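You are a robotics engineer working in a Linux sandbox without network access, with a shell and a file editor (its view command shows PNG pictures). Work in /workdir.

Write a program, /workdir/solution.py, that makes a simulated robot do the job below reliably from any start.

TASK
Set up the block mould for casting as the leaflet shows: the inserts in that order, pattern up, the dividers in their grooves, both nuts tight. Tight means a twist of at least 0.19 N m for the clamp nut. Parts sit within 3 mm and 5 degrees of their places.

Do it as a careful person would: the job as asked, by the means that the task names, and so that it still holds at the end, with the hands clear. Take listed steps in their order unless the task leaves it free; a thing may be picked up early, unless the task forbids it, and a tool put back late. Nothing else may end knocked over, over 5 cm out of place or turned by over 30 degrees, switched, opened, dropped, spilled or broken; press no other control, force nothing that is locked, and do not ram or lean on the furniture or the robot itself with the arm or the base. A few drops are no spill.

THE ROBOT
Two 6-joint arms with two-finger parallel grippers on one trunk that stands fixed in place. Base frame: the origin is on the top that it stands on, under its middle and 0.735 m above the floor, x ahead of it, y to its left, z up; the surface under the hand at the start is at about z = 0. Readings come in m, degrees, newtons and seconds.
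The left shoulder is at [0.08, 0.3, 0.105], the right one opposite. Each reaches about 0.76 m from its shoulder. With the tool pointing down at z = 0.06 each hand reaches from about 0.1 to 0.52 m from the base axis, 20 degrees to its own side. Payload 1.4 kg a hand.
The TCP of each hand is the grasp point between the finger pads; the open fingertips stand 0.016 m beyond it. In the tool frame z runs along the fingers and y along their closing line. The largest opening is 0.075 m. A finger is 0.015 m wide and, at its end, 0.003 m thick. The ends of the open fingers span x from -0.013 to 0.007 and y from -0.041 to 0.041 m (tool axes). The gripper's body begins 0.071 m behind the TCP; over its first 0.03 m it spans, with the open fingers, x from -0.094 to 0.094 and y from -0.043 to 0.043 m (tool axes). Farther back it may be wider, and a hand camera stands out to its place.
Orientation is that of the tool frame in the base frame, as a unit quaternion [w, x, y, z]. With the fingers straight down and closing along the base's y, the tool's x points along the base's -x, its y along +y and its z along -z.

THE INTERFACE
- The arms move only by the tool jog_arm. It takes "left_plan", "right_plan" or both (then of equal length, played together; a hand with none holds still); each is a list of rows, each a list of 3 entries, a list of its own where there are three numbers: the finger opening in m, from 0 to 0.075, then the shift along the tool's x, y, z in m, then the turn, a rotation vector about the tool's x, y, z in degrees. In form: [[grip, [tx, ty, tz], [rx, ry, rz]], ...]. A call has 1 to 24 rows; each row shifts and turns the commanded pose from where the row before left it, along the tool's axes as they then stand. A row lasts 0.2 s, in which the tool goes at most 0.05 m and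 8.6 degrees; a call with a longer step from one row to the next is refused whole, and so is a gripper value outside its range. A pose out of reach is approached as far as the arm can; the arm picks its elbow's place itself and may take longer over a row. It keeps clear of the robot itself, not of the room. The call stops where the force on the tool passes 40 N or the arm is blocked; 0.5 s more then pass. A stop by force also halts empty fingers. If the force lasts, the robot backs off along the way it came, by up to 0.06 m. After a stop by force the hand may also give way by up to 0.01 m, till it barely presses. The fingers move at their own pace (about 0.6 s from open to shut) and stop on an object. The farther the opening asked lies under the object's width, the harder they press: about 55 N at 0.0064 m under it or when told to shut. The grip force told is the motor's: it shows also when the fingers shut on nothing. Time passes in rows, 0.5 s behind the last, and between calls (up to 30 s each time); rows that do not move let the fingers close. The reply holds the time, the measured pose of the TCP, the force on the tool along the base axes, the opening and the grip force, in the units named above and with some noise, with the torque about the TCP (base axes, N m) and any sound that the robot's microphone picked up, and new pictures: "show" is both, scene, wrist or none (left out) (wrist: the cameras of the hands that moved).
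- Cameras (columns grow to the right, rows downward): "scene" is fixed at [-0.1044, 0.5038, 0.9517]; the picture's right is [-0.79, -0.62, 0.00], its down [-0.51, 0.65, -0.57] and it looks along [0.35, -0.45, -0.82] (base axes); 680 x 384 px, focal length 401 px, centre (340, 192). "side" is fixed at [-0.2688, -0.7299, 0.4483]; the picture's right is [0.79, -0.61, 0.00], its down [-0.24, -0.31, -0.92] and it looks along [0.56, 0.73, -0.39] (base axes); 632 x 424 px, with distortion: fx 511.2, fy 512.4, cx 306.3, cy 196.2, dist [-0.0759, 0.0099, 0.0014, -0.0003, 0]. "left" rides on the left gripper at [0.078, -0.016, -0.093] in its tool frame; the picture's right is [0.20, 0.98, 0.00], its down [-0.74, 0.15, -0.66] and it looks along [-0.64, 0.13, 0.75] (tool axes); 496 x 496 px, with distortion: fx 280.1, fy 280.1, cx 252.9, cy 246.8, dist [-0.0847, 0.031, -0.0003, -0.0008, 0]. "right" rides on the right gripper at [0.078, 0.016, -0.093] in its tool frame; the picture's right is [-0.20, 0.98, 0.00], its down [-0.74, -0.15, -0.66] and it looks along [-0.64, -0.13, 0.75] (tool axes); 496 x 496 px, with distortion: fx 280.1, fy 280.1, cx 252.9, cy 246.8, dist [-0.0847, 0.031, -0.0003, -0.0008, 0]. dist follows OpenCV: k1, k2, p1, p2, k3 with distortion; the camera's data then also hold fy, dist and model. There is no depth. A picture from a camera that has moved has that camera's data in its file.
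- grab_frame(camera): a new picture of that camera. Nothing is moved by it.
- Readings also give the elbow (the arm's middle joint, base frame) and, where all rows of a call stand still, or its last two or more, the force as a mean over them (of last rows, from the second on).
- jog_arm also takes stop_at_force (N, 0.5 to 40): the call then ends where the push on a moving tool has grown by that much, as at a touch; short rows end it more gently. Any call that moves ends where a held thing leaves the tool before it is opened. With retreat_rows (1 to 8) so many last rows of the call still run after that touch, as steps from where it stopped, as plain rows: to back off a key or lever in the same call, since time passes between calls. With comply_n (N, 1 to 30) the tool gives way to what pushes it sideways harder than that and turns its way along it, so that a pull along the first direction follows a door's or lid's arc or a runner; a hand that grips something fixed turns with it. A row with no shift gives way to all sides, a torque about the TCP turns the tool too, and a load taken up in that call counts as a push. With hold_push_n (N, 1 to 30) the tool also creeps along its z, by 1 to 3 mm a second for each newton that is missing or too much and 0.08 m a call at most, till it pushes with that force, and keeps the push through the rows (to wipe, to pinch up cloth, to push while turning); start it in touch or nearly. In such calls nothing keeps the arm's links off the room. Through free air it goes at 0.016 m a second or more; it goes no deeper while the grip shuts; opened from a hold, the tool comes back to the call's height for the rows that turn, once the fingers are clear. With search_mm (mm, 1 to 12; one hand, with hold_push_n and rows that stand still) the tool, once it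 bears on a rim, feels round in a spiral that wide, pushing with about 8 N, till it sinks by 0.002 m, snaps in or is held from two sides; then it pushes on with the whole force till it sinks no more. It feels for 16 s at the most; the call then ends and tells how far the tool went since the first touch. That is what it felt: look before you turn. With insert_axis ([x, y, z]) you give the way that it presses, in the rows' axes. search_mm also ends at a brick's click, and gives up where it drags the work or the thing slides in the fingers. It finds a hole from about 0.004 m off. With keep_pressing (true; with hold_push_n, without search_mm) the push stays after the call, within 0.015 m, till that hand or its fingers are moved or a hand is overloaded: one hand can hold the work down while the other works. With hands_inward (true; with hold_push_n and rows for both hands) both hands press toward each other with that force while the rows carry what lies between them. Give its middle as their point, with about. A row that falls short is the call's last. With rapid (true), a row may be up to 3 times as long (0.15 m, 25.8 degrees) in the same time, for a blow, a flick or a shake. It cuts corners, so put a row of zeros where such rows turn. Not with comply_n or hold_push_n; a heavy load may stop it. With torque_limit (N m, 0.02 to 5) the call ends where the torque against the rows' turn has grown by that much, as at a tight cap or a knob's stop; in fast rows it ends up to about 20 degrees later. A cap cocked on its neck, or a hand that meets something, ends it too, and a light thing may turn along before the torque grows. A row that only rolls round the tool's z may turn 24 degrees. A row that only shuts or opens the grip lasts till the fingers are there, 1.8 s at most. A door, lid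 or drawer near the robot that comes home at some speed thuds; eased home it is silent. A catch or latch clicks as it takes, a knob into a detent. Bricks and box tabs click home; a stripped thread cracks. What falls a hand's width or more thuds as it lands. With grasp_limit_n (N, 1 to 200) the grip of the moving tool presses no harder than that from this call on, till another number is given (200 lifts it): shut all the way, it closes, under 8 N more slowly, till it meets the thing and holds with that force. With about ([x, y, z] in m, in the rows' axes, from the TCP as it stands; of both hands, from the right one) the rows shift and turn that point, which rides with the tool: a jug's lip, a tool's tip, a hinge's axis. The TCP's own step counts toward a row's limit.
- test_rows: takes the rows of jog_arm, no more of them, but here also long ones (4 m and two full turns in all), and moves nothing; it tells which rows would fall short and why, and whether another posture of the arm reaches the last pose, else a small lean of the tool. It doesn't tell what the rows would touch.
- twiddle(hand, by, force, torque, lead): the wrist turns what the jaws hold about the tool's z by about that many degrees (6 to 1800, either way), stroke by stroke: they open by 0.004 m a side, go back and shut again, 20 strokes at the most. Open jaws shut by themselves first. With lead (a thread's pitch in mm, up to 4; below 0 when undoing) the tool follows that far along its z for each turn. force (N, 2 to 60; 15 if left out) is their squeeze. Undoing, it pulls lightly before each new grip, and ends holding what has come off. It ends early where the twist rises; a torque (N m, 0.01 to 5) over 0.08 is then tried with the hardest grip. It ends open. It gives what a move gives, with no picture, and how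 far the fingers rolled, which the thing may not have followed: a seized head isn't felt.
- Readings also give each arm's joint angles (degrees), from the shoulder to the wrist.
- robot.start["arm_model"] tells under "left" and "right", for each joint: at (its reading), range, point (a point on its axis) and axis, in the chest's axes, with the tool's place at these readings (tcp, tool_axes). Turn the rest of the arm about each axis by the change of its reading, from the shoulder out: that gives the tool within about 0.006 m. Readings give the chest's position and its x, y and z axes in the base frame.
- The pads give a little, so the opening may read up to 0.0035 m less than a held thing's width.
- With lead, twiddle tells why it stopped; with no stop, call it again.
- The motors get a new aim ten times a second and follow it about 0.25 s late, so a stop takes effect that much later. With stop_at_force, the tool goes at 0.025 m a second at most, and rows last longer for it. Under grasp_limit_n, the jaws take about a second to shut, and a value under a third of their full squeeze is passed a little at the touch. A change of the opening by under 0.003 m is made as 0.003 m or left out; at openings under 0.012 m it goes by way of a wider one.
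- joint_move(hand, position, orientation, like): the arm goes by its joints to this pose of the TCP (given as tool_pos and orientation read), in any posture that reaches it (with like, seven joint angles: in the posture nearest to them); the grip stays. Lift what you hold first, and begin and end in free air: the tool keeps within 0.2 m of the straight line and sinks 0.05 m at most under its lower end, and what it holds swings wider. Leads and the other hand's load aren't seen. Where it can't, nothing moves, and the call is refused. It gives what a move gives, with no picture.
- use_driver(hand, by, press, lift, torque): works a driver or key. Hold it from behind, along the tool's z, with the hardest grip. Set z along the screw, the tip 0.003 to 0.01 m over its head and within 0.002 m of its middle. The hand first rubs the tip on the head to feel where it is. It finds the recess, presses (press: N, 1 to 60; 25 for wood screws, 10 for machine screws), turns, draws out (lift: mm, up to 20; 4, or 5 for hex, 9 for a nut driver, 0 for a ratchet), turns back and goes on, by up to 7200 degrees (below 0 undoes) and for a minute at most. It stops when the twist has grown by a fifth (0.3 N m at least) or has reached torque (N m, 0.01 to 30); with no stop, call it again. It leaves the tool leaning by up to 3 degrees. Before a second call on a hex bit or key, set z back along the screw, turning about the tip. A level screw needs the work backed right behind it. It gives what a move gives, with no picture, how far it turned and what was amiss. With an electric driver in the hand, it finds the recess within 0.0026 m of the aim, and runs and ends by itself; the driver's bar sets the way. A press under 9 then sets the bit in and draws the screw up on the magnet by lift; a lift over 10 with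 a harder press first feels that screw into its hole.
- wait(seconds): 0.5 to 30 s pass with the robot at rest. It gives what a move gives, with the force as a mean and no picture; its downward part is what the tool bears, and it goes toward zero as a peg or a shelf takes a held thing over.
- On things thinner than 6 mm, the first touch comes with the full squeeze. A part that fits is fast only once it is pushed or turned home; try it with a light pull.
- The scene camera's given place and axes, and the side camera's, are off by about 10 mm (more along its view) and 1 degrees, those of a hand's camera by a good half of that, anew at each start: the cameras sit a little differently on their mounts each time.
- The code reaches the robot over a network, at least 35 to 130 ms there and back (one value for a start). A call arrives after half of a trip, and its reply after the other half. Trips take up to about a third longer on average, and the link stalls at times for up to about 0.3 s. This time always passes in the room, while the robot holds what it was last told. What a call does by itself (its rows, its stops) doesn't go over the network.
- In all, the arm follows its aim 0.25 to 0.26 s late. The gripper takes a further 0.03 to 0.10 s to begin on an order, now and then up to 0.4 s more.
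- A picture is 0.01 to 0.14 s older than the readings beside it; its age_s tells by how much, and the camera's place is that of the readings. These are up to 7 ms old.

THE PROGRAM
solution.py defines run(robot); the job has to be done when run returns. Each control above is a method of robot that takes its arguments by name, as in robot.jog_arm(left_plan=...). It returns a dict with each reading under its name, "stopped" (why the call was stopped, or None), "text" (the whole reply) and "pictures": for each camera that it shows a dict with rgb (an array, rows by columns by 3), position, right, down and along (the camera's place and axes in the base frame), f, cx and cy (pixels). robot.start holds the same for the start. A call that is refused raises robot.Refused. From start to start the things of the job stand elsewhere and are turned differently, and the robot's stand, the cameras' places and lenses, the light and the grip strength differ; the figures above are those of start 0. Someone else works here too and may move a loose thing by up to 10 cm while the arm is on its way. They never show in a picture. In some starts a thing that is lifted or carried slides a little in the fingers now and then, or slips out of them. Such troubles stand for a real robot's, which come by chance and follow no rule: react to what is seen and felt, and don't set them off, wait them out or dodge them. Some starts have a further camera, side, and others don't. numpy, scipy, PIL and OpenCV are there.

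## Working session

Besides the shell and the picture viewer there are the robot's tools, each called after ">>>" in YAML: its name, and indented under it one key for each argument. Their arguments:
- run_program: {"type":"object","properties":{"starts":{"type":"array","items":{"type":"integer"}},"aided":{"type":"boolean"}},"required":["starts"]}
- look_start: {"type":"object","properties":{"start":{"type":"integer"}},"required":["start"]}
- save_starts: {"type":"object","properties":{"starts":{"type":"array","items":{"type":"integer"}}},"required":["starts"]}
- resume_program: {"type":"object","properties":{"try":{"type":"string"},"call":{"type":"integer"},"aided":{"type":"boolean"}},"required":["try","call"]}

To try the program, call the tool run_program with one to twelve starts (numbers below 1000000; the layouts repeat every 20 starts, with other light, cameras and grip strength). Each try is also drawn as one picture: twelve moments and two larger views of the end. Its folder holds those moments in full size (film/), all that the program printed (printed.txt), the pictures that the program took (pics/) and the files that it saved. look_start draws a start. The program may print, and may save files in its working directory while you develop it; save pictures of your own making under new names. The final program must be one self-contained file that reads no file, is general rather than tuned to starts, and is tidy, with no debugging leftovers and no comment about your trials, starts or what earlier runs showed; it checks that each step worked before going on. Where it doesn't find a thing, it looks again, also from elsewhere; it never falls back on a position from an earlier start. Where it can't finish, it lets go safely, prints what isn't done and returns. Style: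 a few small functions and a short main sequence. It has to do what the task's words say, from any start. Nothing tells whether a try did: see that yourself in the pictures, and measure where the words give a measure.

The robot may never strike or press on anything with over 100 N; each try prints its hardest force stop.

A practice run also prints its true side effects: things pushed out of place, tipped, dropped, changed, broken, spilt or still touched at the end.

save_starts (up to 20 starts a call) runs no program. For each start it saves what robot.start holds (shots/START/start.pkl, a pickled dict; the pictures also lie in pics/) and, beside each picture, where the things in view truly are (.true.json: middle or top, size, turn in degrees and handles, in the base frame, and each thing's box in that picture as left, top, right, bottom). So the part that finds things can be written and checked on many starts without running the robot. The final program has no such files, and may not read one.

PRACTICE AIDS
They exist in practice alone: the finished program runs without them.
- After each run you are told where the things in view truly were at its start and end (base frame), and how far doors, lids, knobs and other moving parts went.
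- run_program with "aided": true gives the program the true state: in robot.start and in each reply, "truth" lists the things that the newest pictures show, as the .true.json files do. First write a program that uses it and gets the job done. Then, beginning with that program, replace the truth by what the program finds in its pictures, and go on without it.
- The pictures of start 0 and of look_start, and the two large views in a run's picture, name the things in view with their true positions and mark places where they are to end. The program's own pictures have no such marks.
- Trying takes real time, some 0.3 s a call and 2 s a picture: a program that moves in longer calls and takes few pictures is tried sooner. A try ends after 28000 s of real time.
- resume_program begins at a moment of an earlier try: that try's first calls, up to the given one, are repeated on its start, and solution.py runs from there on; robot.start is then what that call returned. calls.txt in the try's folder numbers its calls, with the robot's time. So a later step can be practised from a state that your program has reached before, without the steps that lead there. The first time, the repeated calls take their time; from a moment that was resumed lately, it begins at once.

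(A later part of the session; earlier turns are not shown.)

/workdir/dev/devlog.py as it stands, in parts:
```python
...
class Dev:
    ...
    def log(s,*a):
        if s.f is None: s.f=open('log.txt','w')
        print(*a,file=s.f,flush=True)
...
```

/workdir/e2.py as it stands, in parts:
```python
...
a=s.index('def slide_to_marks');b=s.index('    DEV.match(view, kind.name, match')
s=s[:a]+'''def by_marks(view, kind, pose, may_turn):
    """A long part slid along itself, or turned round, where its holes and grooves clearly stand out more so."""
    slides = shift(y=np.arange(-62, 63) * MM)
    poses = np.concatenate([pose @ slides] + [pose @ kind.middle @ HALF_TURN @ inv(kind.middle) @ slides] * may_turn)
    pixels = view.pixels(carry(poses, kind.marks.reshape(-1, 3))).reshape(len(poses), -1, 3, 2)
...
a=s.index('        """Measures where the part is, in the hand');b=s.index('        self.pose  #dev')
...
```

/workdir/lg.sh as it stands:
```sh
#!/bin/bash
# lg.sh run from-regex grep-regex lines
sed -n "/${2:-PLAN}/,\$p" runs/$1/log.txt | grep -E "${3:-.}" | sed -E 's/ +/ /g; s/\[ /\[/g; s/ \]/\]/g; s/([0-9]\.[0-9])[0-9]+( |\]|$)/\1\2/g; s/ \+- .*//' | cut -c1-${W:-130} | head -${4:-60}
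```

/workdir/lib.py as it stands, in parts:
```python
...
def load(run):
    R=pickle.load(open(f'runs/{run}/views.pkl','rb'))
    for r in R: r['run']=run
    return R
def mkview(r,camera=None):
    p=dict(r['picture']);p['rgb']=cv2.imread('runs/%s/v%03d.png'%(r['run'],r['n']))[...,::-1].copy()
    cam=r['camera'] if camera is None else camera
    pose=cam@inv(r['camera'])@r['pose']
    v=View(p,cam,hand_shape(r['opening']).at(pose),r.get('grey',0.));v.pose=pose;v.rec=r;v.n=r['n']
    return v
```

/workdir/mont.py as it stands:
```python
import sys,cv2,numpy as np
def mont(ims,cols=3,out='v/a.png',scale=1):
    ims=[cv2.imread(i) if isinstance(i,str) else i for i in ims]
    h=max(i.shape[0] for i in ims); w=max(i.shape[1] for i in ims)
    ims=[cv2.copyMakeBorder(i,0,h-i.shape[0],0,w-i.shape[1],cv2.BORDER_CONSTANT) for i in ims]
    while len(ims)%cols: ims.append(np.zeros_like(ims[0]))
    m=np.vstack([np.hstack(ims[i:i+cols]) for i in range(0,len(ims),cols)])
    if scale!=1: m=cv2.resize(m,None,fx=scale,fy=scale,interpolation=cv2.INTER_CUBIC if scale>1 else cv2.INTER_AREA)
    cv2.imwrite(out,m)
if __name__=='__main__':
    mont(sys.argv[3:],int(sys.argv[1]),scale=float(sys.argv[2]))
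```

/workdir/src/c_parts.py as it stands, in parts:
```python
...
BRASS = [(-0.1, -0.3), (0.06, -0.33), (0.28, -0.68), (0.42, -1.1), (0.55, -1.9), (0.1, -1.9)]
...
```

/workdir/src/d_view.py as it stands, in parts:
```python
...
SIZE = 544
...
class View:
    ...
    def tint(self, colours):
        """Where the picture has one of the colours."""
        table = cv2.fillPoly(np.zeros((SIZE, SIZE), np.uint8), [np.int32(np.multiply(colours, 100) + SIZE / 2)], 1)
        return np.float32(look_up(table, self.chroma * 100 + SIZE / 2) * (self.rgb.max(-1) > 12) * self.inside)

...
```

```bash
cd /workdir; W=170 ./lg.sh 031_start68 'FAIL the rail' '^ *(PLAN|inspect|pick|closed|TROUBLE|CHECK|seen)' 30 | sed -E 's/array//g'; grep KNOWN runs/031_start68/log.txt | grep nut; echo;  W=170 ./lg.sh 031_start69 'CHECKPOINT 12' '^ *(PLAN|inspect|pick|closed|TROUBLE|CHECK|seen)' 16 | sed -E 's/array//g'; for s in 46 47 24 42 60 61 63 70; do echo == $s;  W=170 ./lg.sh 031_start$s 'DROPPED divider' '^ *(PLAN|TROUBLE|seen)' 12 | sed -E 's/array//g'; done
```

```text
PLAN nut (True, 'right', ([2.78, 4.81, 19.01, 144.97, 83.7 , -26.8]), ([369.62, 71.19, 69.5 , 0. , 0. , 166.9]))
 inspect v116 fit 0.8 [0.8] tilt 13 [-4. 1. 0. 4. -0. 0.] TRUE [2.6 1.5 0.4] tilt 15
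 pick v117 fit 0.8 [] tilt 16 [-0. -1. -0. 2. -3. -0.] TRUE [2.7 2.8 1.2] tilt 15
 closed 24.2 56.8 [-0.2 -0. 0.4 0. 0.1 0.]
CHECKPOINT 12 nut call 547 t 1059.2
PLAN nut (False, 'right', ([-6.09, 1.63, 24.89, 150.09, -19.76, 83.2]), ([343.26, -232.46, 12.5 , -23.35, 12.97, 120.1]))
 inspect v128 fit 0.6 [0.7] tilt 44 [-13. 4. 8. -3. -6. 0.] TRUE [13.7 5.5 -12.9] tilt 90
PLAN nut (False, 'right', ([-8.65, 2.32, 8.85, 80.75, -10.63, 145.6]), ([341.89, -116.77, 22.6 , -92.05, 51.11, 92.0]))
 inspect v129 fit 0.7 [0.7] tilt 91 [-3. 1. 0. -2. 1. -0.] TRUE [5.2 3.8 -4.6] tilt 90
 pick v130 fit 0.7 [] tilt 91 [0. -0. -0. -2. -0. 0.] TRUE [4.8 3.7 -4.2] tilt 90
 closed 25.8 57.5 [-0.0 -0. -0.3 0. 0.5 -0.]
 seen v132 nut 0.8 0.6 tilt 90 0 TRUE [0.5 0.2 -0.2] tilt 90
PLAN nut (False, 'left', ([-7.41, 0. , 17.19, 149.23, -0. , 100.6]), ([205.15, 184.25, 12.5 , -6.13, 21.43, 31.5]))
 inspect v133 fit 0.4 [] tilt 93 [-3. 1. -3. -1. 3. 0.] TRUE [0.5 3.3 -2.5] tilt 90
TROUBLE the nut is not where it was TRUE [0.5 0.2 -0.2] tilt 90
 seen v135 nut 0.7 0.6 tilt 89 0 TRUE [0.6 0.3 -0.7] tilt 90
PLAN nut (False, 'right', ([-5.42, 0. , 19.11, 162.47, -0. , 77.4]), ([206.71, 125.77, 12.5 , -0.37, 22. , 1.8]))
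 inspect v136 fit 0.4 [0.4] tilt 92 [2. 1. -7. 0. 3. 0.] TRUE [3.4 -5.8 2.2] tilt 90
TROUBLE the nut is not where it was TRUE [0.6 0.3 -0.7] tilt 90
 seen v138 nut 0.7 0.6 tilt 90 0 TRUE [0.5 0.3 -0.3] tilt 90
PLAN nut (False, 'right', ([-7.41, 0. , 17.19, 149.23, -0. , 100.6]), ([206.71, 125.77, 12.5 , -0.37, 22. , 1.8]))
 inspect v139 fit 0.7 [0.7] tilt 91 [1. 1. 1. -4. 1. -0.] TRUE [2. -0. 0.4] tilt 90
 pick v140 fit 0.4 [] tilt 92 [0. -1. 0. -1. 1. 0.] TRUE [1.4 -0.7 0.6] tilt 90
TROUBLE the nut is not where it was TRUE [2. -0. 0.4] tilt 90
 seen v142 nut 0.6 0.6 tilt 90 0 TRUE [0.9 0.4 -0.8] tilt 90
PLAN nut (False, 'left', ([-7.41, 0. , 17.19, 149.23, -0. , 100.6]), ([205.15, 184.25, 12.5 , -6.13, 21.43, 31.5]))
 inspect v143 fit 0.4 [0.4] tilt 93 [-1. 1. -4. -2. 3. -0.] TRUE [0.7 4.6 -1.3] tilt 90
TROUBLE the nut is not where it was TRUE [0.9 0.4 -0.8] tilt 90
 seen v145 nut 0.5 0.6 tilt 90 0 TRUE [1. 0.6 -1.2] tilt 90
PLAN nut (False, 'right', ([-7.41, 0. , 17.19, 149.23, -0. , 100.6]), ([206.71, 125.77, 12.5 , -0.37, 22. , 1.8]))
KNOWN nut 0.48 tilt 49 TRUE [18.9  1.9  4.8] tilt 90
KNOWN nut 0.75 tilt 10 TRUE [-0.9 -0.   2.1] tilt 15

CHECKPOINT 12 nut call 300 t 549.3
PLAN nut (False, 'left', ([-5.46, -3.15, 18.39, -141. , -37.78, -78.1]), ([254.66, 183.33, 12.5 , 0.03, 22. , -0.1]))
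 inspect v92 fit 0.0 [] tilt 90 [-0. 0. 0. 0. 0. -0.] TRUE [1.1 1.5 -3.9] tilt 90
TROUBLE the nut is not where it was TRUE [1.1 1.5 -3.9] tilt 90
 seen v96 nut 0.7 0.6 tilt 16 0 TRUE [1. -3.2 2.1] tilt 90
PLAN nut (False, 'right', ([3.1 , -1.79, 20.13, -171.82, 46.04, 10.5]), ([257.14, 3.32, 9.5 , -0. , -0. , -90.1]))
 inspect v97 fit 0.3 [] tilt 13 [-2. 2. -3. 2. -3. 0.] TRUE [-1.5 -3.7 5.2] tilt 90
TROUBLE the nut is not where it was TRUE [1. -3.2 2.1] tilt 90
 seen v119 nut 0.4 0.3 tilt 52 0 TRUE [17.7 -25.8 -42.9] tilt 90
PLAN nut (True, 'left', ([-7.42, 4.28, 15.22, 33.61, 125.44, -16.0]), ([339.31, 63.08, 69.5 , 0. , 0. , 29.8]))
 inspect v120 fit 0.4 [] tilt 61 [17. -6. 4. -2. 8. 0.] TRUE [4.1 -16. -32.1] tilt 90
TROUBLE the nut is not where it was TRUE [17.7 -25.8 -42.9] tilt 90
 seen v177 nut 0.4 0.3 tilt 53 0 TRUE [17.5 -26.4 -43.1] tilt 90
PLAN nut (True, 'left', ([-8.57, 0. , 15.22, 0. , 129. , 0.]), ([339.31, 63.08, 69.5 , 0. , 0. , -0.1]))
 inspect v178 fit 0.4 [] tilt 61 [2. -22. 7. -2. 8. -0.] TRUE [12.6 -4.6 -47.5] tilt 90
TROUBLE the nut is not where it was TRUE [17.5 -26.4 -43.1] tilt 90
== 46
TROUBLE dev drop TRUE [-3.1 0.2 -79.5] tilt 0 dyaw -0.2
 seen v81 divider 0.9 0.8 tilt 1 1 TRUE [1.6 3.8 1.6] tilt 0 dyaw 1.0
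 seen v81 divider 0.8 0.6 tilt 7 1 TRUE [-18.2 6.2 0.4] tilt 0 dyaw 0.3
 seen v81 divider 1.0 0.8 tilt 2 1 TRUE [2.9 3.2 0.4] tilt 0 dyaw 0.1
 seen v82 divider 0.9 0.8 tilt 1 1 TRUE [3.6 1.5 -2.2] tilt 0 dyaw -0.4
 seen v82 divider 0.7 0.6 tilt 1 1 TRUE [14. 10.3 -14.2] tilt 0 dyaw -0.4
 seen v83 divider 0.9 0.7 tilt 1 1 TRUE [-1.3 3.9 2.5] tilt 0 dyaw 0.6
 seen v83 divider 0.8 0.6 tilt 1 1 TRUE [-0.9 3.9 2.] tilt 0 dyaw 0.6
 seen v83 divider 0.8 0.6 tilt 0 1 TRUE [-0.4 3.4 1.2] tilt 0 dyaw 0.5
 seen v83 divider 0.5 0.4 tilt 1 0 TRUE [0.1 23.3 3.5] tilt 0 dyaw 0.0
 seen v83 divider 0.8 0.7 tilt 2 0 TRUE [4.1 -1.5 -2.9] tilt 0 dyaw 1.5
 seen v83 divider 0.7 0.6 tilt 89 1 TRUE [4.8 -11.5 6.6] tilt 0 dyaw 89.4
== 47
TROUBLE dev drop TRUE [-23.4 -3.7 -74.9] tilt 90 dyaw 0.1
 seen v99 divider 0.7 0.5 tilt 0 1 TRUE [-0.2 0.9 1.] tilt 0 dyaw -0.4
 seen v99 divider 0.6 0.5 tilt 23 0 TRUE [5.6 41.6 -3.5] tilt 0 dyaw -32.0
 seen v99 divider 0.7 0.4 tilt 0 1 TRUE [-0.7 -12.8 -15.] tilt 0 dyaw 21.6
PLAN divider (True, 'left', ([-8.17, 0. , 43.12, 0. , 152. , 0.]), ([339.99, 237.53, 21.5 , 0. , 0. , -4.0]))
== 24
TROUBLE dev drop TRUE [-5.2 1.2 -39.] tilt 0 dyaw -0.9
 seen v83 divider 0.8 0.6 tilt 1 1 TRUE [-0.1 0.7 1.1] tilt 0 dyaw 0.5
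 seen v83 divider 0.8 0.6 tilt 0 1 TRUE [-0.5 1.3 1.6] tilt 0 dyaw 0.2
 seen v83 divider 0.8 0.6 tilt 1 1 TRUE [-1.2 2.8 2.5] tilt 0 dyaw -0.6
 seen v85 divider 0.6 0.5 tilt 24 0 TRUE [-29.2 -207.8 0.3] tilt 0 dyaw -60.7
 seen v85 divider 1.0 0.8 tilt 91 1 TRUE [-36.9 -170.9 13.4] tilt 0 dyaw -59.7
PLAN divider (True, 'right', ([-6.43, 0. , 43.46, 0. , 159. , 0.]), ([371.58, -12.33, 21.5 , 0. , 0. , -2.2]))
== 42
TROUBLE dev drop TRUE [-14.3 -1.7 -80.1] tilt 138 dyaw -1.0
 seen v128 divider 0.6 0.5 tilt 1 0 TRUE [-6.1 -42.8 -0.9] tilt 0 dyaw 0.8
 seen v128 divider 0.8 0.6 tilt 0 1 TRUE [-1.3 0.4 1.7] tilt 0 dyaw 0.2
 seen v128 divider 0.8 0.6 tilt 1 1 TRUE [-1.8 1. 2.6] tilt 0 dyaw 0.2
 seen v128 divider 0.9 0.7 tilt 0 1 TRUE [-1.9 1.4 2.9] tilt 0 dyaw -0.2
 seen v128 divider 0.7 0.5 tilt 32 0 TRUE [-2.5 43.2 -2.6] tilt 0 dyaw 87.4
 seen v128 divider 0.7 0.6 tilt 104 1 TRUE [-15.1 -12. 12.6] tilt 0 dyaw 1.0
 seen v128 divider 0.8 0.6 tilt 2 1 TRUE [-2.9 1.1 4.5] tilt 0 dyaw -0.4
 seen v128 divider 0.7 0.6 tilt 122 1 TRUE [-11.1 34.7 2.6] tilt 0 dyaw -1.9
PLAN divider (True, 'right', ([-9.79, 0. , 42.54, 0. , 145. , 0.]), ([376.58, 103.2 , 21.5 , 0. , 0. , 1.7]))
== 60
TROUBLE dev drop TRUE [2.2 1.5 -105.9] tilt 90 dyaw -0.1
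 seen v104 divider 0.6 0.4 tilt 1 0 TRUE [-14.1 -20.4 10.9] tilt 0 dyaw -35.4
 seen v104 divider 0.8 0.6 tilt 90 1 TRUE [-21.5 3.5 15.5] tilt 0 dyaw 19.0
PLAN divider (True, 'right', ([-6.43, 0. , 43.46, 0. , 159. , 0.]), ([325.69, 97.29, 21.5 , 0. , 0. , -1.8]))
== 61
TROUBLE dev drop TRUE [-3.3 -1.4 -63.4] tilt 0 dyaw -0.4
 seen v80 divider 0.5 0.4 tilt 1 0 TRUE [1. -53.3 0.6] tilt 0 dyaw 0.2
 seen v80 divider 0.8 0.6 tilt 0 1 TRUE [0.1 0.8 0.6] tilt 0 dyaw 0.1
 seen v80 divider 0.8 0.6 tilt 0 1 TRUE [-0.1 0.8 0.7] tilt 0 dyaw -0.1
 seen v80 divider 0.8 0.6 tilt 0 1 TRUE [-0.3 1.1 0.8] tilt 0 dyaw -0.2
 seen v80 divider 0.7 0.6 tilt 4 0 TRUE [2.9 -17.9 -16.6] tilt 0 dyaw -1.7
PLAN divider (True, 'left', ([-2.69, 0. , 43.4 , 0. , 173. , 0.]), ([396.17, 288.76, 21.5 , 0. , 0. , -0.4]))
== 63
TROUBLE dev drop TRUE [-4. 1.5 -91.4] tilt 0 dyaw -0.1
 seen v75 divider 0.6 0.5 tilt 0 0 TRUE [10.9 40.2 0.1] tilt 0 dyaw 0.8
 seen v75 divider 0.8 0.6 tilt 1 1 TRUE [12. 2. -13.5] tilt 0 dyaw 0.9
 seen v75 divider 1.0 0.8 tilt 0 1 TRUE [12. 4.5 -13.4] tilt 0 dyaw 0.6
PLAN divider (True, 'right', ([-4.6 , 0. , 43.55, 0. , 166. , 0.]), ([340.24, 15. , 21.5 , 0. , 0. , 0.1]))
== 70
TROUBLE dev drop TRUE [0.3 -3.1 -78.3] tilt 0 dyaw -0.4
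 seen v142 divider 0.6 0.4 tilt 1 1 TRUE [5.2 -7.2 -2.7] tilt 0 dyaw 4.0
 seen v142 divider 0.7 0.5 tilt 0 1 TRUE [5.4 -8.1 -2.5] tilt 0 dyaw 4.4
 seen v142 divider 0.8 0.6 tilt 2 1 TRUE [3.5 -3.4 0.7] tilt 0 dyaw 1.7
 seen v143 divider 0.7 0.5 tilt 36 0 TRUE [-21.4 17.2 6.5] tilt 0 dyaw 3.5
PLAN divider (True, 'left', ([-6.43, 0. , 43.46, 0. , 159. , 0.]), ([338.72, 186.85, 21.5 , 0. , 0. , -1.9]))
```

```bash
cd /workdir; cat ov.py; cat off.py; python3 - <<'E'
import cv2,numpy as np
L=[(47,99),(60,104),(24,85),(42,128),(63,75),(61,80)]
im=[cv2.imread(f'runs/031_start{s}/v{n:03d}.png') for s,n in L]
cv2.imwrite('v/a.png',np.vstack([np.hstack(im[:3]),np.hstack(im[3:])]))
E
```

```text
"""ov.py run cols zoom crop n n n : overlay the logged matches"""
from lib import *
R=load(sys.argv[1]);z=float(sys.argv[3]);crop=int(sys.argv[4]);ims=[]
for n in sys.argv[5:]:
    r=R[int(n)];v=mkview(r)
    im=cv2.resize((255*(v.rgb[...,::-1].clip(0,255)/255)**.7).astype(np.uint8),None,fx=z,fy=z,interpolation=cv2.INTER_CUBIC)
    for k,(name,P,sh) in enumerate(r['matches']):
        for p in (P+.5)*z-.5: cv2.circle(im,tuple(int(x) for x in np.rint(p*8)),5,(0,255,0) if name=='fixture' else [(255,255,0),(0,255,255),(255,0,255)][k%3],-1,cv2.LINE_AA,3)
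    if crop:
        c=v.pixels(carry(r['pose'],np.array([[0,0,.025]])))[0]*z;h=int(crop*z/2);x,y=np.clip(c-h,0,SIZE*z-2*h).astype(int);im=im[y:y+2*h,x:x+2*h].copy()
    else: im=im[:int(420*z)].copy()
    cv2.putText(im,n,(4,16),0,.6,(255,255,255),2);ims.append(im)
mont(ims,int(sys.argv[2]))
from lib import *
import re
DEV.quiet=True
out=[]
DEV.log=lambda *a:out.append(' '.join(str(x) for x in a))
def setup(r,keep=True):
    c=Cell.__new__(Cell);c.plate=c.board=r['plate'];c.parts=[];c.phantoms=[];c.stands=[];c.upset=set();DEV.cell=c;DEV.truth=r['truth'];DEV.base=r['base']
    for k,p,pl in r['parts'] if keep else (): c.parts.append(Part(KINDS[k],p));c.parts[-1].placed=pl
    return c
def located(c,r):
    v=mkview(r)
    if look_up(v.inside, v.pixels(carry(c.plate, PLATE.dots))).mean() > 0.3:
        m=Match(v,c.fixture(),r['pose'],spread(3,3,3,1,1,1),c.loose())
        if m.share>.5 and m.count>80 and m.doubt[:3].max()<1.5*MM: v.move(inv(m.motion))
    return v
```

View /workdir/v/a.png

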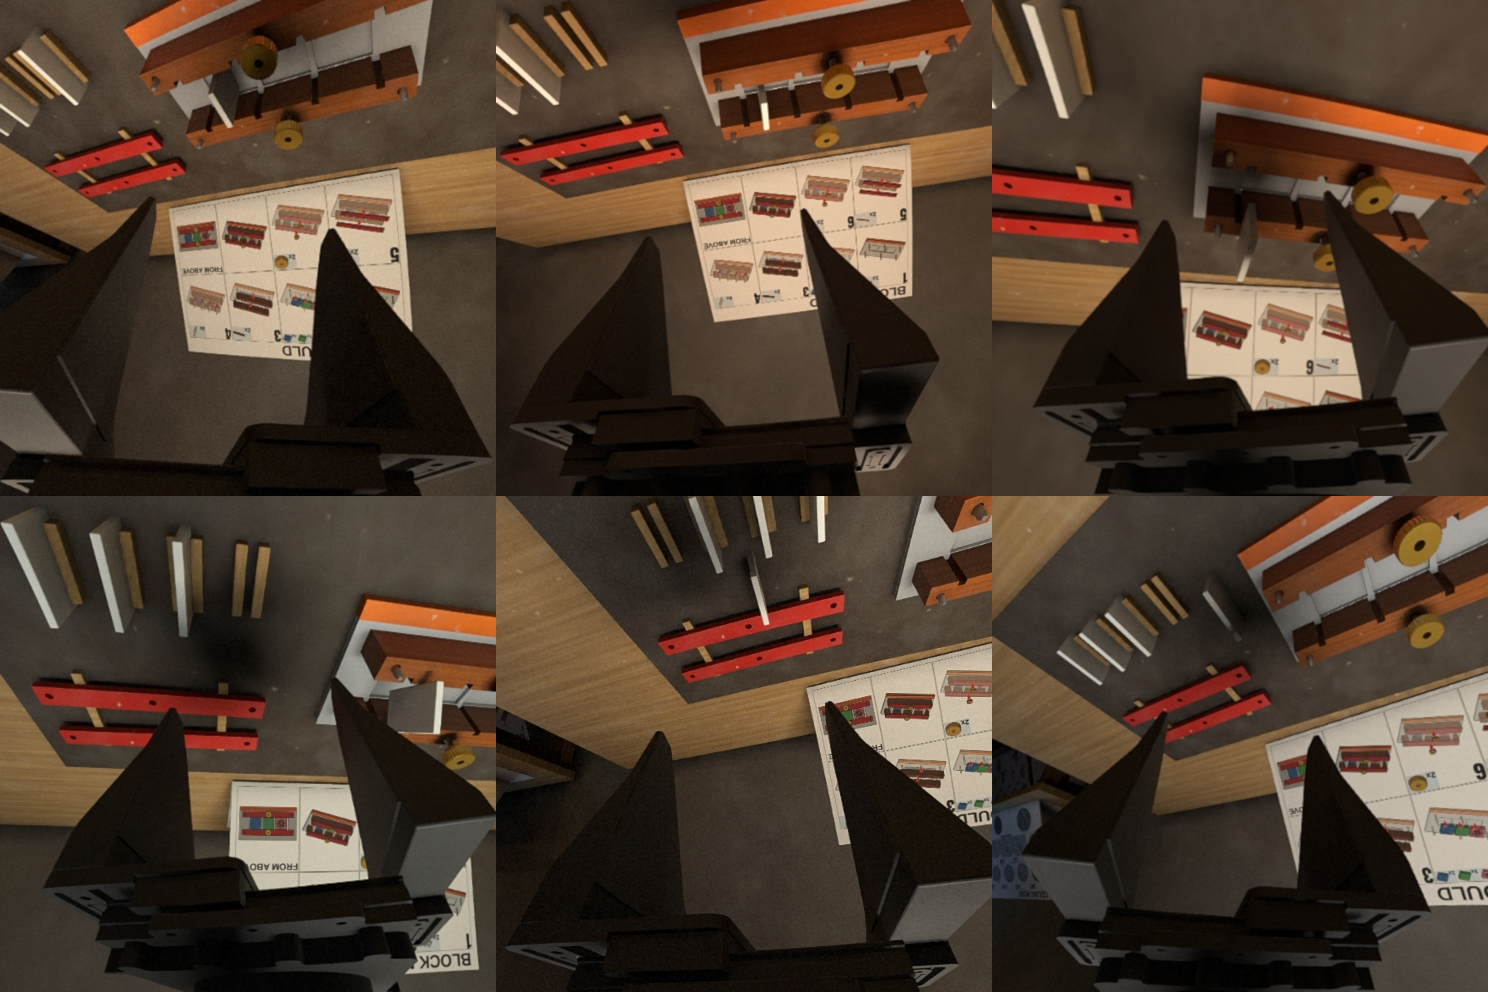

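View /workdir/runs/031_start68/film.png

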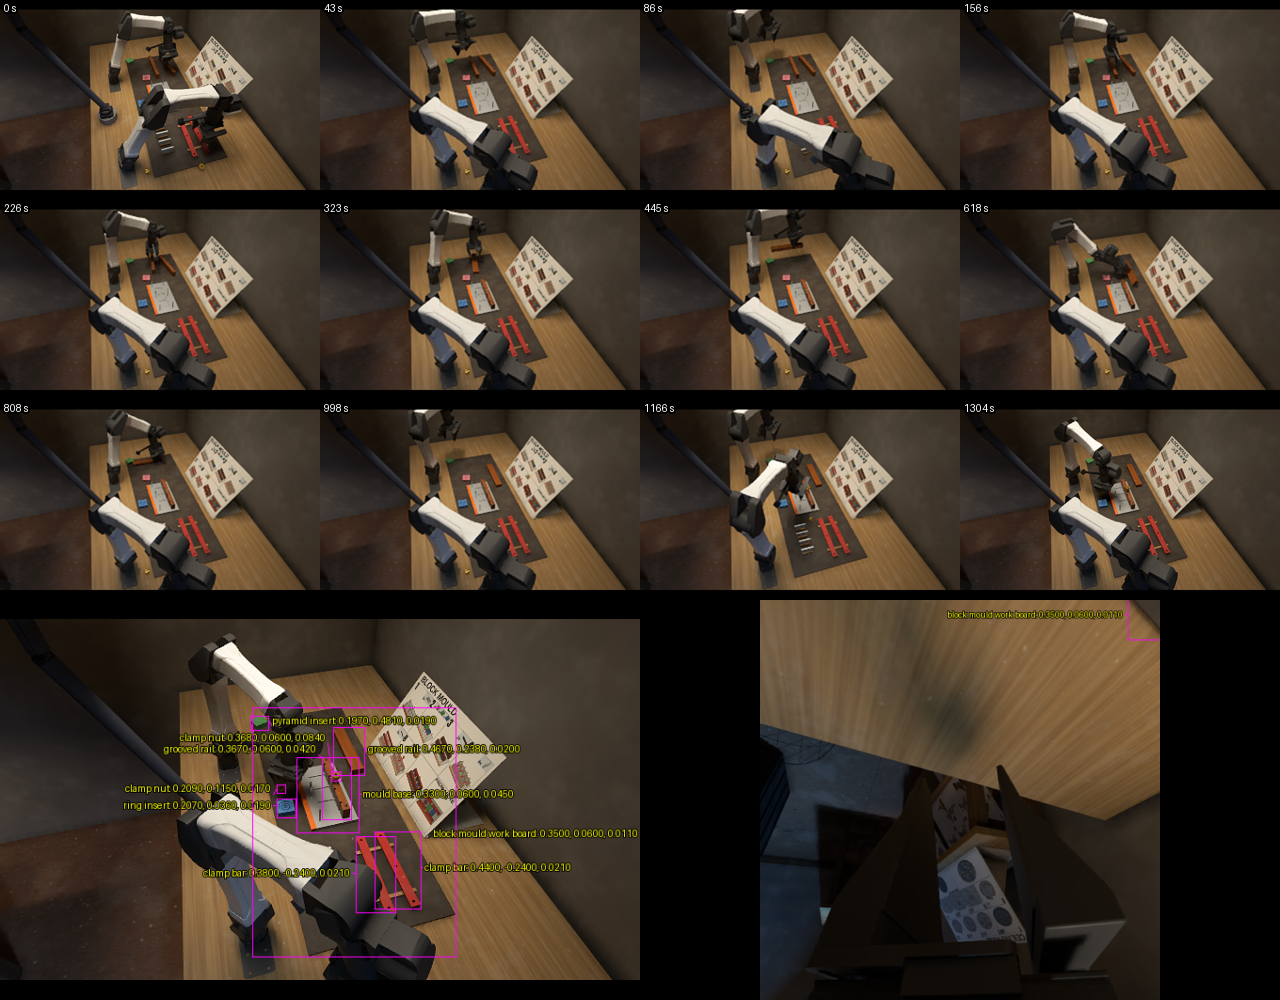

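```bash
cd /workdir; python3 ov.py 031_start68 4 2.2 170 133 136 139 140 143 132 135 129; W=200 ./lg.sh 031_start68 'CHECKPOINT 12' '^ *(PLAN|v13[0-9]|inspect|pick|closed|TROUBLE|CHECK|seen)' 130 | sed -E 's/array//g' | grep -E 'v133|v140|PLAN' | awk '{print}' | cut -c1-110 | head -50 | tail -30;  tail -30 runs/031_start68/log.txt | cut -c1-150 | grep -E 'PLAN|closed|seen|TROUBLE'
```

```text
PLAN nut (False, 'right', ([-6.09, 1.63, 24.89, 150.09, -19.76, 83.2]), ([343.26, -232.46, 12.5 , -23.35, 12.9
PLAN nut (False, 'right', ([-8.65, 2.32, 8.85, 80.75, -10.63, 145.6]), ([341.89, -116.77, 22.6 , -92.05, 51.11
PLAN nut (False, 'left', ([-7.41, 0. , 17.19, 149.23, -0. , 100.6]), ([205.15, 184.25, 12.5 , -6.13, 21.43, 31
 v133 nut n55 0.7 [-2.3 1.5 -2.5 -0.4 2.7 -0.]
 v133 nut n50 0.6 [-3.2 1.9 -1.5 0.3 3.3 -0.0]
 v133 nut n29 0.3 [0.7 -0. 0.4 -0.1 -0.3 0.]
 v133 nut n42 0.5 [0.7 -0.0 -0. -0.0 0.4 -0.]
 v133 nut n45 0.6 [0.6 0.1 -0.2 0.0 0.1 0.0]
 v133 nut n52 0.7 [0.2 0.2 -0.3 0.7 1.2 -0.]
 v133 nut n56 0.8 [0.0 -0.0 -0.1 -0.6 0.4 -0.]
 v133 nut n47 0.7 [-0.2 -0.1 0.4 -0.9 -0.4 -0.]
 v133 nut n46 0.7 [-0.1 0.6 -0.0 0.7 0.7 -0.]
 v133 nut n37 0.6 [-0.2 0.4 -0.0 0.1 0.9 0.0]
 v133 nut n36 0.6 [-0.3 -1.3 -0.0 -0.3 -0.7 -0.]
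 v133 nut n26 0.4 [2.3 3.9 -4.6 0.6 1.1 0.9]
 v133 nut n50 0.6 [-1.1 0.7 -1.1 -7.3 -14.3 0.0]
 v133 nut n39 0.5 [1.3 -6.0 -4.4 -0.2 0.4 5.6]
 v133 nut n42 0.6 [3.6 -2.2 -3.4 -16.9 7.5 -0.2]
 v133 nut n52 0.6 [1.5 5.4 3.7 1.2 -1.8 -0.1]
 v133 nut n43 0.6 [2.5 3.4 -2.2 -11.3 9.2 0.4]
 v133 nut n38 0.4 [0.0 -0.1 -1.7 -0.0 0.5 0.1]
 v133 nut n44 0.6 [0.4 -0.8 0.8 -2.5 -4.5 -0.4]
 v133 nut n47 0.5 [0.6 3.9 0.1 0.4 -1.8 0.0]
 v133 nut n47 0.5 [1.1 2.1 -0.0 -17.1 -11.3 0.2]
 v133 nut n43 0.4 [2.9 -2.6 -1.6 -0.7 -0.2 0.0]
 inspect v133 fit 0.4 [] tilt 93 [-3. 1. -3. -1. 3. 0.] TRUE [0.5 3.3 -2.5] tilt 90
PLAN nut (False, 'right', ([-5.42, 0. , 19.11, 162.47, -0. , 77.4]), ([206.71, 125.77, 12.5 , -0.37, 22. , 1.8
  seen v156 nut 0.81 0.67 tilt 0 0 TRUE [-1.5  2.6  3.8] tilt 0
PLAN nut (True, 'left', array([   1.77,   -1.77,   20.5 , -166.3 ,   68.88,    0.  ]), array([293.66,  68.65,  69.5 ,   0.  ,   0.  ,  76.92]))
```

View /workdir/v/a.png

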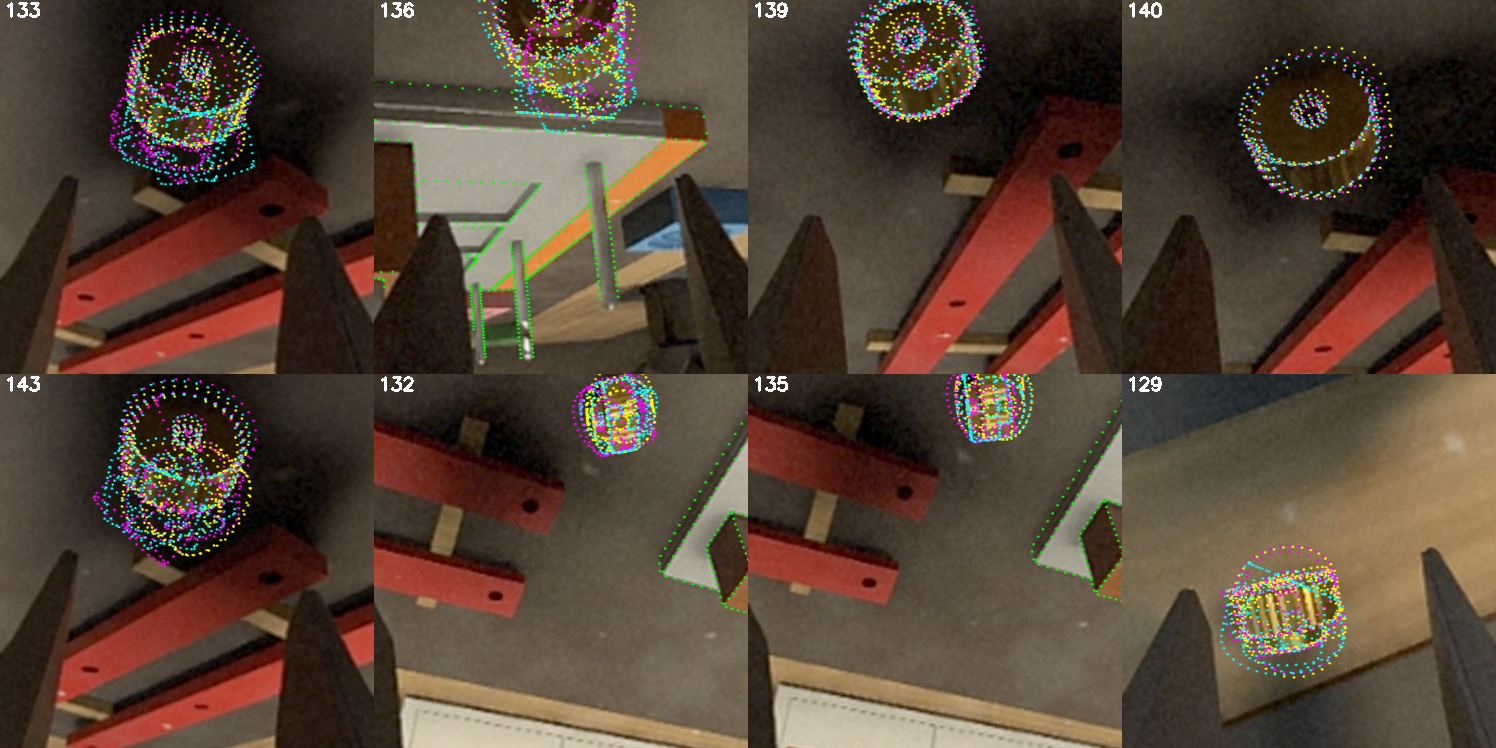

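```bash
cd /workdir; cat lib.py | head -40; cat > t14.py <<'E'
from off import *
R=load('031_start68')
for n in (133,136,139,140,143):
    r=R[n];v=mkview(r)
    P=r['matches'][-1][1] if n in(139,140) else r['matches'][6][1]
    m=np.zeros((SIZE,SIZE),np.uint8);cv2.fillConvexPoly(m,cv2.convexHull(np.int32(P)),1);m=cv2.erode(m,np.ones((7,7)))>0
    print(n,r['grey'],np.percentile(v.rgb[m],[10,50,90],axis=0).round().tolist(),np.percentile(v.chroma[m],[10,50,90],axis=0).round(2).tolist(),v.tint(BRASS)[m].mean(),(v.rgb.max(-1)>12)[m].mean())
    h=(cv2.dilate(np.uint8(m),np.ones((41,41)))>0)&~(cv2.dilate(np.uint8(m),np.ones((21,21)))>0)
    print('   bg',np.percentile(v.rgb[h],[10,50,90],axis=0).round().tolist(),np.percentile(v.chroma[h],[10,50,90],axis=0).round(2).tolist())
E
python3 t14.py
```

```text
import glob,pickle,time,sys,os
for _f in sorted(glob.glob('/workdir/src/[a-y]_*.py')): exec(compile(open(_f).read(),_f,'exec'))
from mont import mont
np.set_printoptions(precision=2,suppress=True,linewidth=150)
def cam_of(p):
    T=shift(*p['position']);T[:3,:3]=Rotation.from_matrix(np.array([p['right'],p['down'],p['along']]).T).as_matrix();return T
def tool_of(r,s):
    T=shift(*r[s+'_tool_pos']);T[:3,:3]=Rotation.from_quat(np.roll(r[s+'_orientation'],-1)).as_matrix();return T
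def oldviews(path):
    log=pickle.load(open(path,'rb'));out=[];last=None
    for s,r in log:
        if 'left_tool_pos' in r: last=r
        if 'taken' in r:
            p=r['pictures'][s];T=tool_of(last,s)
            v=View(p,cam_of(p),hand_shape(last[s+'_width']).at(T));v.tool=T;v.side=s;v.w=last[s+'_width'];v.truth=r.get('truth');v.reading=last
            out.append(v)
    return out
def draw(v,shapes,hiders=Shape(),z=2,gamma=.7,crop=None):
    im=(255*(v.rgb[...,::-1].clip(0,255)/255)**gamma).astype(np.uint8)
    im=cv2.resize(im,None,fx=z,fy=z,interpolation=cv2.INTER_CUBIC)
    allp=[]
    for k,s in enumerate(shapes):
        L=v.lines(s,hiders)
        if len(L)==0: continue
        P=(v.pixels(L.mean(1))+.5)*z-.5;allp.append(P)
        for p in P: cv2.circle(im,tuple(int(x) for x in np.rint(p*8)),6,[(0,255,0),(255,255,0),(0,255,255),(255,0,255)][k%4],-1,cv2.LINE_AA,3)
    if crop and allp:
        c=(allp[0].min(0)+allp[0].max(0))/2;h=crop*z//2
        x,y=np.clip(c-h,0,SIZE*z-2*h).astype(int);im=im[y:y+2*h,x:x+2*h]
    return im
exec(open('/workdir/dev/devlog.py').read())
def load(run):
    R=pickle.load(open(f'runs/{run}/views.pkl','rb'))
    for r in R: r['run']=run
    return R
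def mkview(r,camera=None):
    p=dict(r['picture']);p['rgb']=cv2.imread('runs/%s/v%03d.png'%(r['run'],r['n']))[...,::-1].copy()
    cam=r['camera'] if camera is None else camera
    pose=cam@inv(r['camera'])@r['pose']
    v=View(p,cam,hand_shape(r['opening']).at(pose),r.get('grey',0.));v.pose=pose;v.rec=r;v.n=r['n']
133 [ 0.05 -0.11] [[11.0, 5.0, 0.0], [18.0, 9.0, 1.0], [42.0, 28.0, 8.0]] [[0.33, -1.42], [0.51, -1.02], [0.63, -0.65]] 0.2792538 0.8829847371396269
   bg [[3.0, 2.0, 1.0], [9.0, 7.0, 5.0], [17.0, 13.0, 9.0]] [[0.09, -0.3], [0.19, -0.17], [0.31, -0.02]]
136 [ 0.04 -0.12] [[16.0, 6.0, 0.0], [25.0, 13.0, 2.0], [75.0, 54.0, 16.0]] [[0.28, -1.45], [0.54, -1.09], [0.85, -0.76]] 0.23625255 0.9384928716904277
   bg [[32.0, 27.0, 19.0], [49.0, 42.0, 31.0], [71.0, 60.0, 47.0]] [[0.08, -0.19], [0.11, -0.14], [0.15, -0.1]]
139 [ 0.04 -0.12] [[23.0, 13.0, 0.0], [33.0, 20.0, 3.0], [51.0, 36.0, 10.0]] [[0.31, -1.66], [0.42, -1.33], [0.49, -0.93]] 0.81917965 0.9693818601964183
   bg [[7.0, 5.0, 3.0], [23.0, 19.0, 13.0], [36.0, 31.0, 23.0]] [[0.1, -0.26], [0.15, -0.17], [0.26, -0.09]]
140 [ 0.04 -0.12] [[22.0, 11.0, 0.0], [28.0, 16.0, 2.0], [38.0, 24.0, 7.0]] [[0.37, -1.63], [0.48, -1.32], [0.59, -0.97]] 0.41717792 0.9772129710780018
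   bg [[3.0, 2.0, 0.0], [9.0, 6.0, 3.0], [20.0, 13.0, 9.0]] [[0.07, -0.79], [0.22, -0.21], [0.54, -0.03]]
143 [ 0.05 -0.11] [[11.0, 4.0, 0.0], [18.0, 9.0, 1.0], [42.0, 28.0, 8.0]] [[0.32, -1.44], [0.5, -1.08], [0.64, -0.6]] 0.30116472 0.8868552412645591
   bg [[4.0, 2.0, 1.0], [10.0, 7.0, 5.0], [19.0, 15.0, 11.0]] [[0.09, -0.3], [0.18, -0.17], [0.33, -0.05]]
```

```bash
cd /workdir; for s in 70 65 24 61; do echo == $s; grep -B7 -m3 'TROUBLE a pose is out' runs/031_start$s/log.txt | grep -v '^   v' | sed -E 's/ +/ /g' | cut -c1-170; done; grep -c 'out of reach' runs/029*/log.txt; grep '^PLAN nut' runs/031_start70/log.txt | cut -c1-170; grep -A1 -E '^   held' runs/031_start70/log.txt | grep travel | tail -7
```

```text
== 70
 held fit 0.59 0.65 v91 b0/2 1 [ 0.23 0.11 0.72 0.02 -3.67 -0.01] TRUE [-2.3 2.1 8.9] tilt 5
 off [ -3.24 -5.17 -11.43 1.78 1.13 -2.03] 7.285497088338974
 settle 3.04 [-0.48 -1.29 -7.84 -0.94 0.95 -0.01] lag [ 0.31 -3. -3. -3. -0.96 0.36]
 settle 3.8 [-2.21 -0.76 -7.73 -1.2 1.15 0.42] lag [ 0.29 -3. -2.76 -3. -0.92 0.46]
 down 0 [ 5.12 -2.07 9.69 -0.34 -1.55 -0.21] [1.8, 4.0, -5.8]
 felt 5.3 -7.0 [ 0.46 0.73 -0.5 ] TRUE [-0.3 6.1 4.5] tilt 5
TROUBLE a pose is out of reach TRUE [-0.3 6.1 4.5] tilt 5
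--
 off [ 2.91 -11.92 12.15 -0.38 0.67 -0.54] 12.864265525765044
 settle 1.61 [ 0.47 1.02 2.71 0.48 -0.49 0.08] lag [-0.05 -0.05 -0.47 0.18 -0.12 0. ]
 settle 0.89 [-0.02 0.72 0.9 0.35 -0.12 -0.19] lag [-0.06 0.06 -0.61 0.36 -0.12 -0.1 ]
 off [-0.21 13.92 -9.16 -0.39 -0.76 0.69] 14.281770458387662
TROUBLE a pose is out of reach TRUE [ 0.6 0.5 -0.3] tilt 2
== 65
 settle 2.65 [ 0.34 -2. 1.36 -0.45 -0.29 0.09] lag [-0.1 -0.17 -0.06 -0.15 0.06 0.01]
 settle 0.52 [-0.22 -0.36 0.12 -0.16 0.07 -0.07] lag [-0.1 -0.12 -0.14 -0.05 0.01 -0.02]
 closed 5.0 57.3 [-0.13 0. 0.21 0. -0.06 0. ]
 held fit 0.73 0.79 v68 b0/2 1 [-1.85 0. 0.36 -0.27 -1.39 -0.11] TRUE [-0.5 0.3 0.3] tilt 0 dyaw -0.4
TROUBLE a pose is out of reach TRUE [-0.5 0.3 0.3] tilt 0 dyaw -0.4
== 24
 travel left 4 clear 50 [-52.77 48.49 35.05 74.13 18.46 35.58]
 slide [ 0. -16. -0. 0. -0. -0.] 0.57 0.57
 held fit 0.79 0.79 v46 b1/2 1 [ 1.15 0.12 1.91 -0.19 -6.54 -0.16] TRUE [-0.4 1.2 1.6] tilt 6 dyaw -0.3
 off [-0.35 1.1 -5. 5.41 -0.1 0.3 ] 4.976556002118114
TROUBLE a pose is out of reach TRUE [-0.4 1.2 1.6] tilt 6 dyaw -0.3
== 61
 pick v47 fit 0.71 [] tilt 0 [ 1. 1. -1. 0. -0. 0.] TRUE [-0.5 4. -5.5] tilt 0
TROUBLE a pose is out of reach TRUE [-0.5 4. -5.5] tilt 0
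runs/029_start34/log.txt:0
runs/029_start41/log.txt:1
runs/029_start42/log.txt:0
runs/029_start44/log.txt:0
runs/029_start46/log.txt:0
runs/029_start47/log.txt:0
runs/029_start51/log.txt:0
runs/029_start52/log.txt:0
runs/029_start53/log.txt:0
runs/029_start55/log.txt:0
runs/029_start57/log.txt:1
runs/029_start59/log.txt:0
PLAN nut (True, 'right', array([ -6.21,   1.66,  18.27,  19.86, 150.86,  -4.95]), array([373.8 , 101.59,  69.5 ,   0.  ,   0.  ,  73.02]))
PLAN nut (True, 'right', array([  0.  ,   6.43,  18.27, 111.63, 111.63, -27.83]), array([373.8 , 101.59,  69.5 ,   0.  ,   0.  , 148.02]))
PLAN nut (True, 'right', array([   6.21,   -1.66,   18.27, -169.76,   22.35,   42.33]), array([ 373.8 ,  101.59,   69.5 ,   -0.  ,   -0.  , -106.98]))
PLAN nut (True, 'right', array([  4.55,   4.55,  18.27, 152.49,  63.16, -38.02]), array([ 373.8 ,  101.59,   69.5 ,   -0.  ,   -0.  , -166.98]))
PLAN nut (True, 'right', array([  0.87,  -0.23,  20.8 , 176.5 , -23.24,  15.44]), array([297.84, 104.21,  69.5 ,   0.  ,   0.  ,  13.02]))
  travel left 4 clear 27 [ -21.23   11.34   92.41   72.33    8.89 -109.56]
  travel left 3 clear 18 [-42.69   9.07  91.9   74.08   4.9   49.17]
  travel right 3 clear 18 [51.96 39.6  55.7  57.67 -4.52 -9.03]
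  travel right 3 clear 19 [54.17 35.18 61.68 55.48 -2.48 -8.11]
  travel right 3 clear 18 [54.75 35.96 60.02 56.36 -2.05 -5.96]
  travel right 3 clear 20 [  70.89   39.79   53.91   82.9    10.33 -109.85]
  travel left 3 clear 22 [-25.67  -8.17 109.75  58.27 -10.85 -21.86]
```

```bash
cd /workdir; python3 - <<'E'
import glob,re,numpy as np
real=[];fake=[];best=[]
for f in sorted(glob.glob('runs/02[89]_start*/log.txt')+glob.glob('runs/03*_start*/log.txt')):
    t=open(f).read().split('CHECKPOINT 0')[0]
    fs=[]
    for m in re.finditer(r'seen v\d+ divider ([\d.]+) ([\d.]+) tilt (\d+) (\d+) TRUE \[(.*?)\]',t):
        fs.append((float(m[1]),float(m[2])))
    k=[float(m[1]) for m in re.finditer(r'KNOWN divider ([\d.]+)',t)]
    raw=[max([a for a,b in fs if abs(b-x)<.006] or [0]) for x in k]
    best.append(min(raw) if raw else 0)
print(np.sort(best))
ins=[]
for f in glob.glob('runs/02[89]_start*/log.txt'):
    t=open(f).read()
    for b in t.split('PLAN ')[1:]:
        if b.startswith('divider'): ins+=[float(x) for x in re.findall(r'(?:inspect|pick) v\d+ fit ([\d.]+)',b)]
print(np.sort(ins)[:20],len(ins))
E
```

```text
[0.66 0.73 0.76 0.77 0.78 0.79 0.8  0.8  0.81 0.81 0.82 0.83 0.83 0.84
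 0.84 0.84 0.84 0.84 0.84 0.85 0.85 0.87 0.87 0.87 0.87 0.88 0.88 0.88
 0.88 0.89 0.9  0.91 0.92 0.92 0.92 0.92 0.93 0.93 0.93 0.94 0.95 0.96
 0.97 0.98 0.98 0.98 0.99 1.  ]
[0.67 0.68 0.69 0.71 0.72 0.72 0.72 0.73 0.73 0.73 0.74 0.74 0.74 0.74
 0.75 0.75 0.75 0.75 0.76 0.76] 180
```

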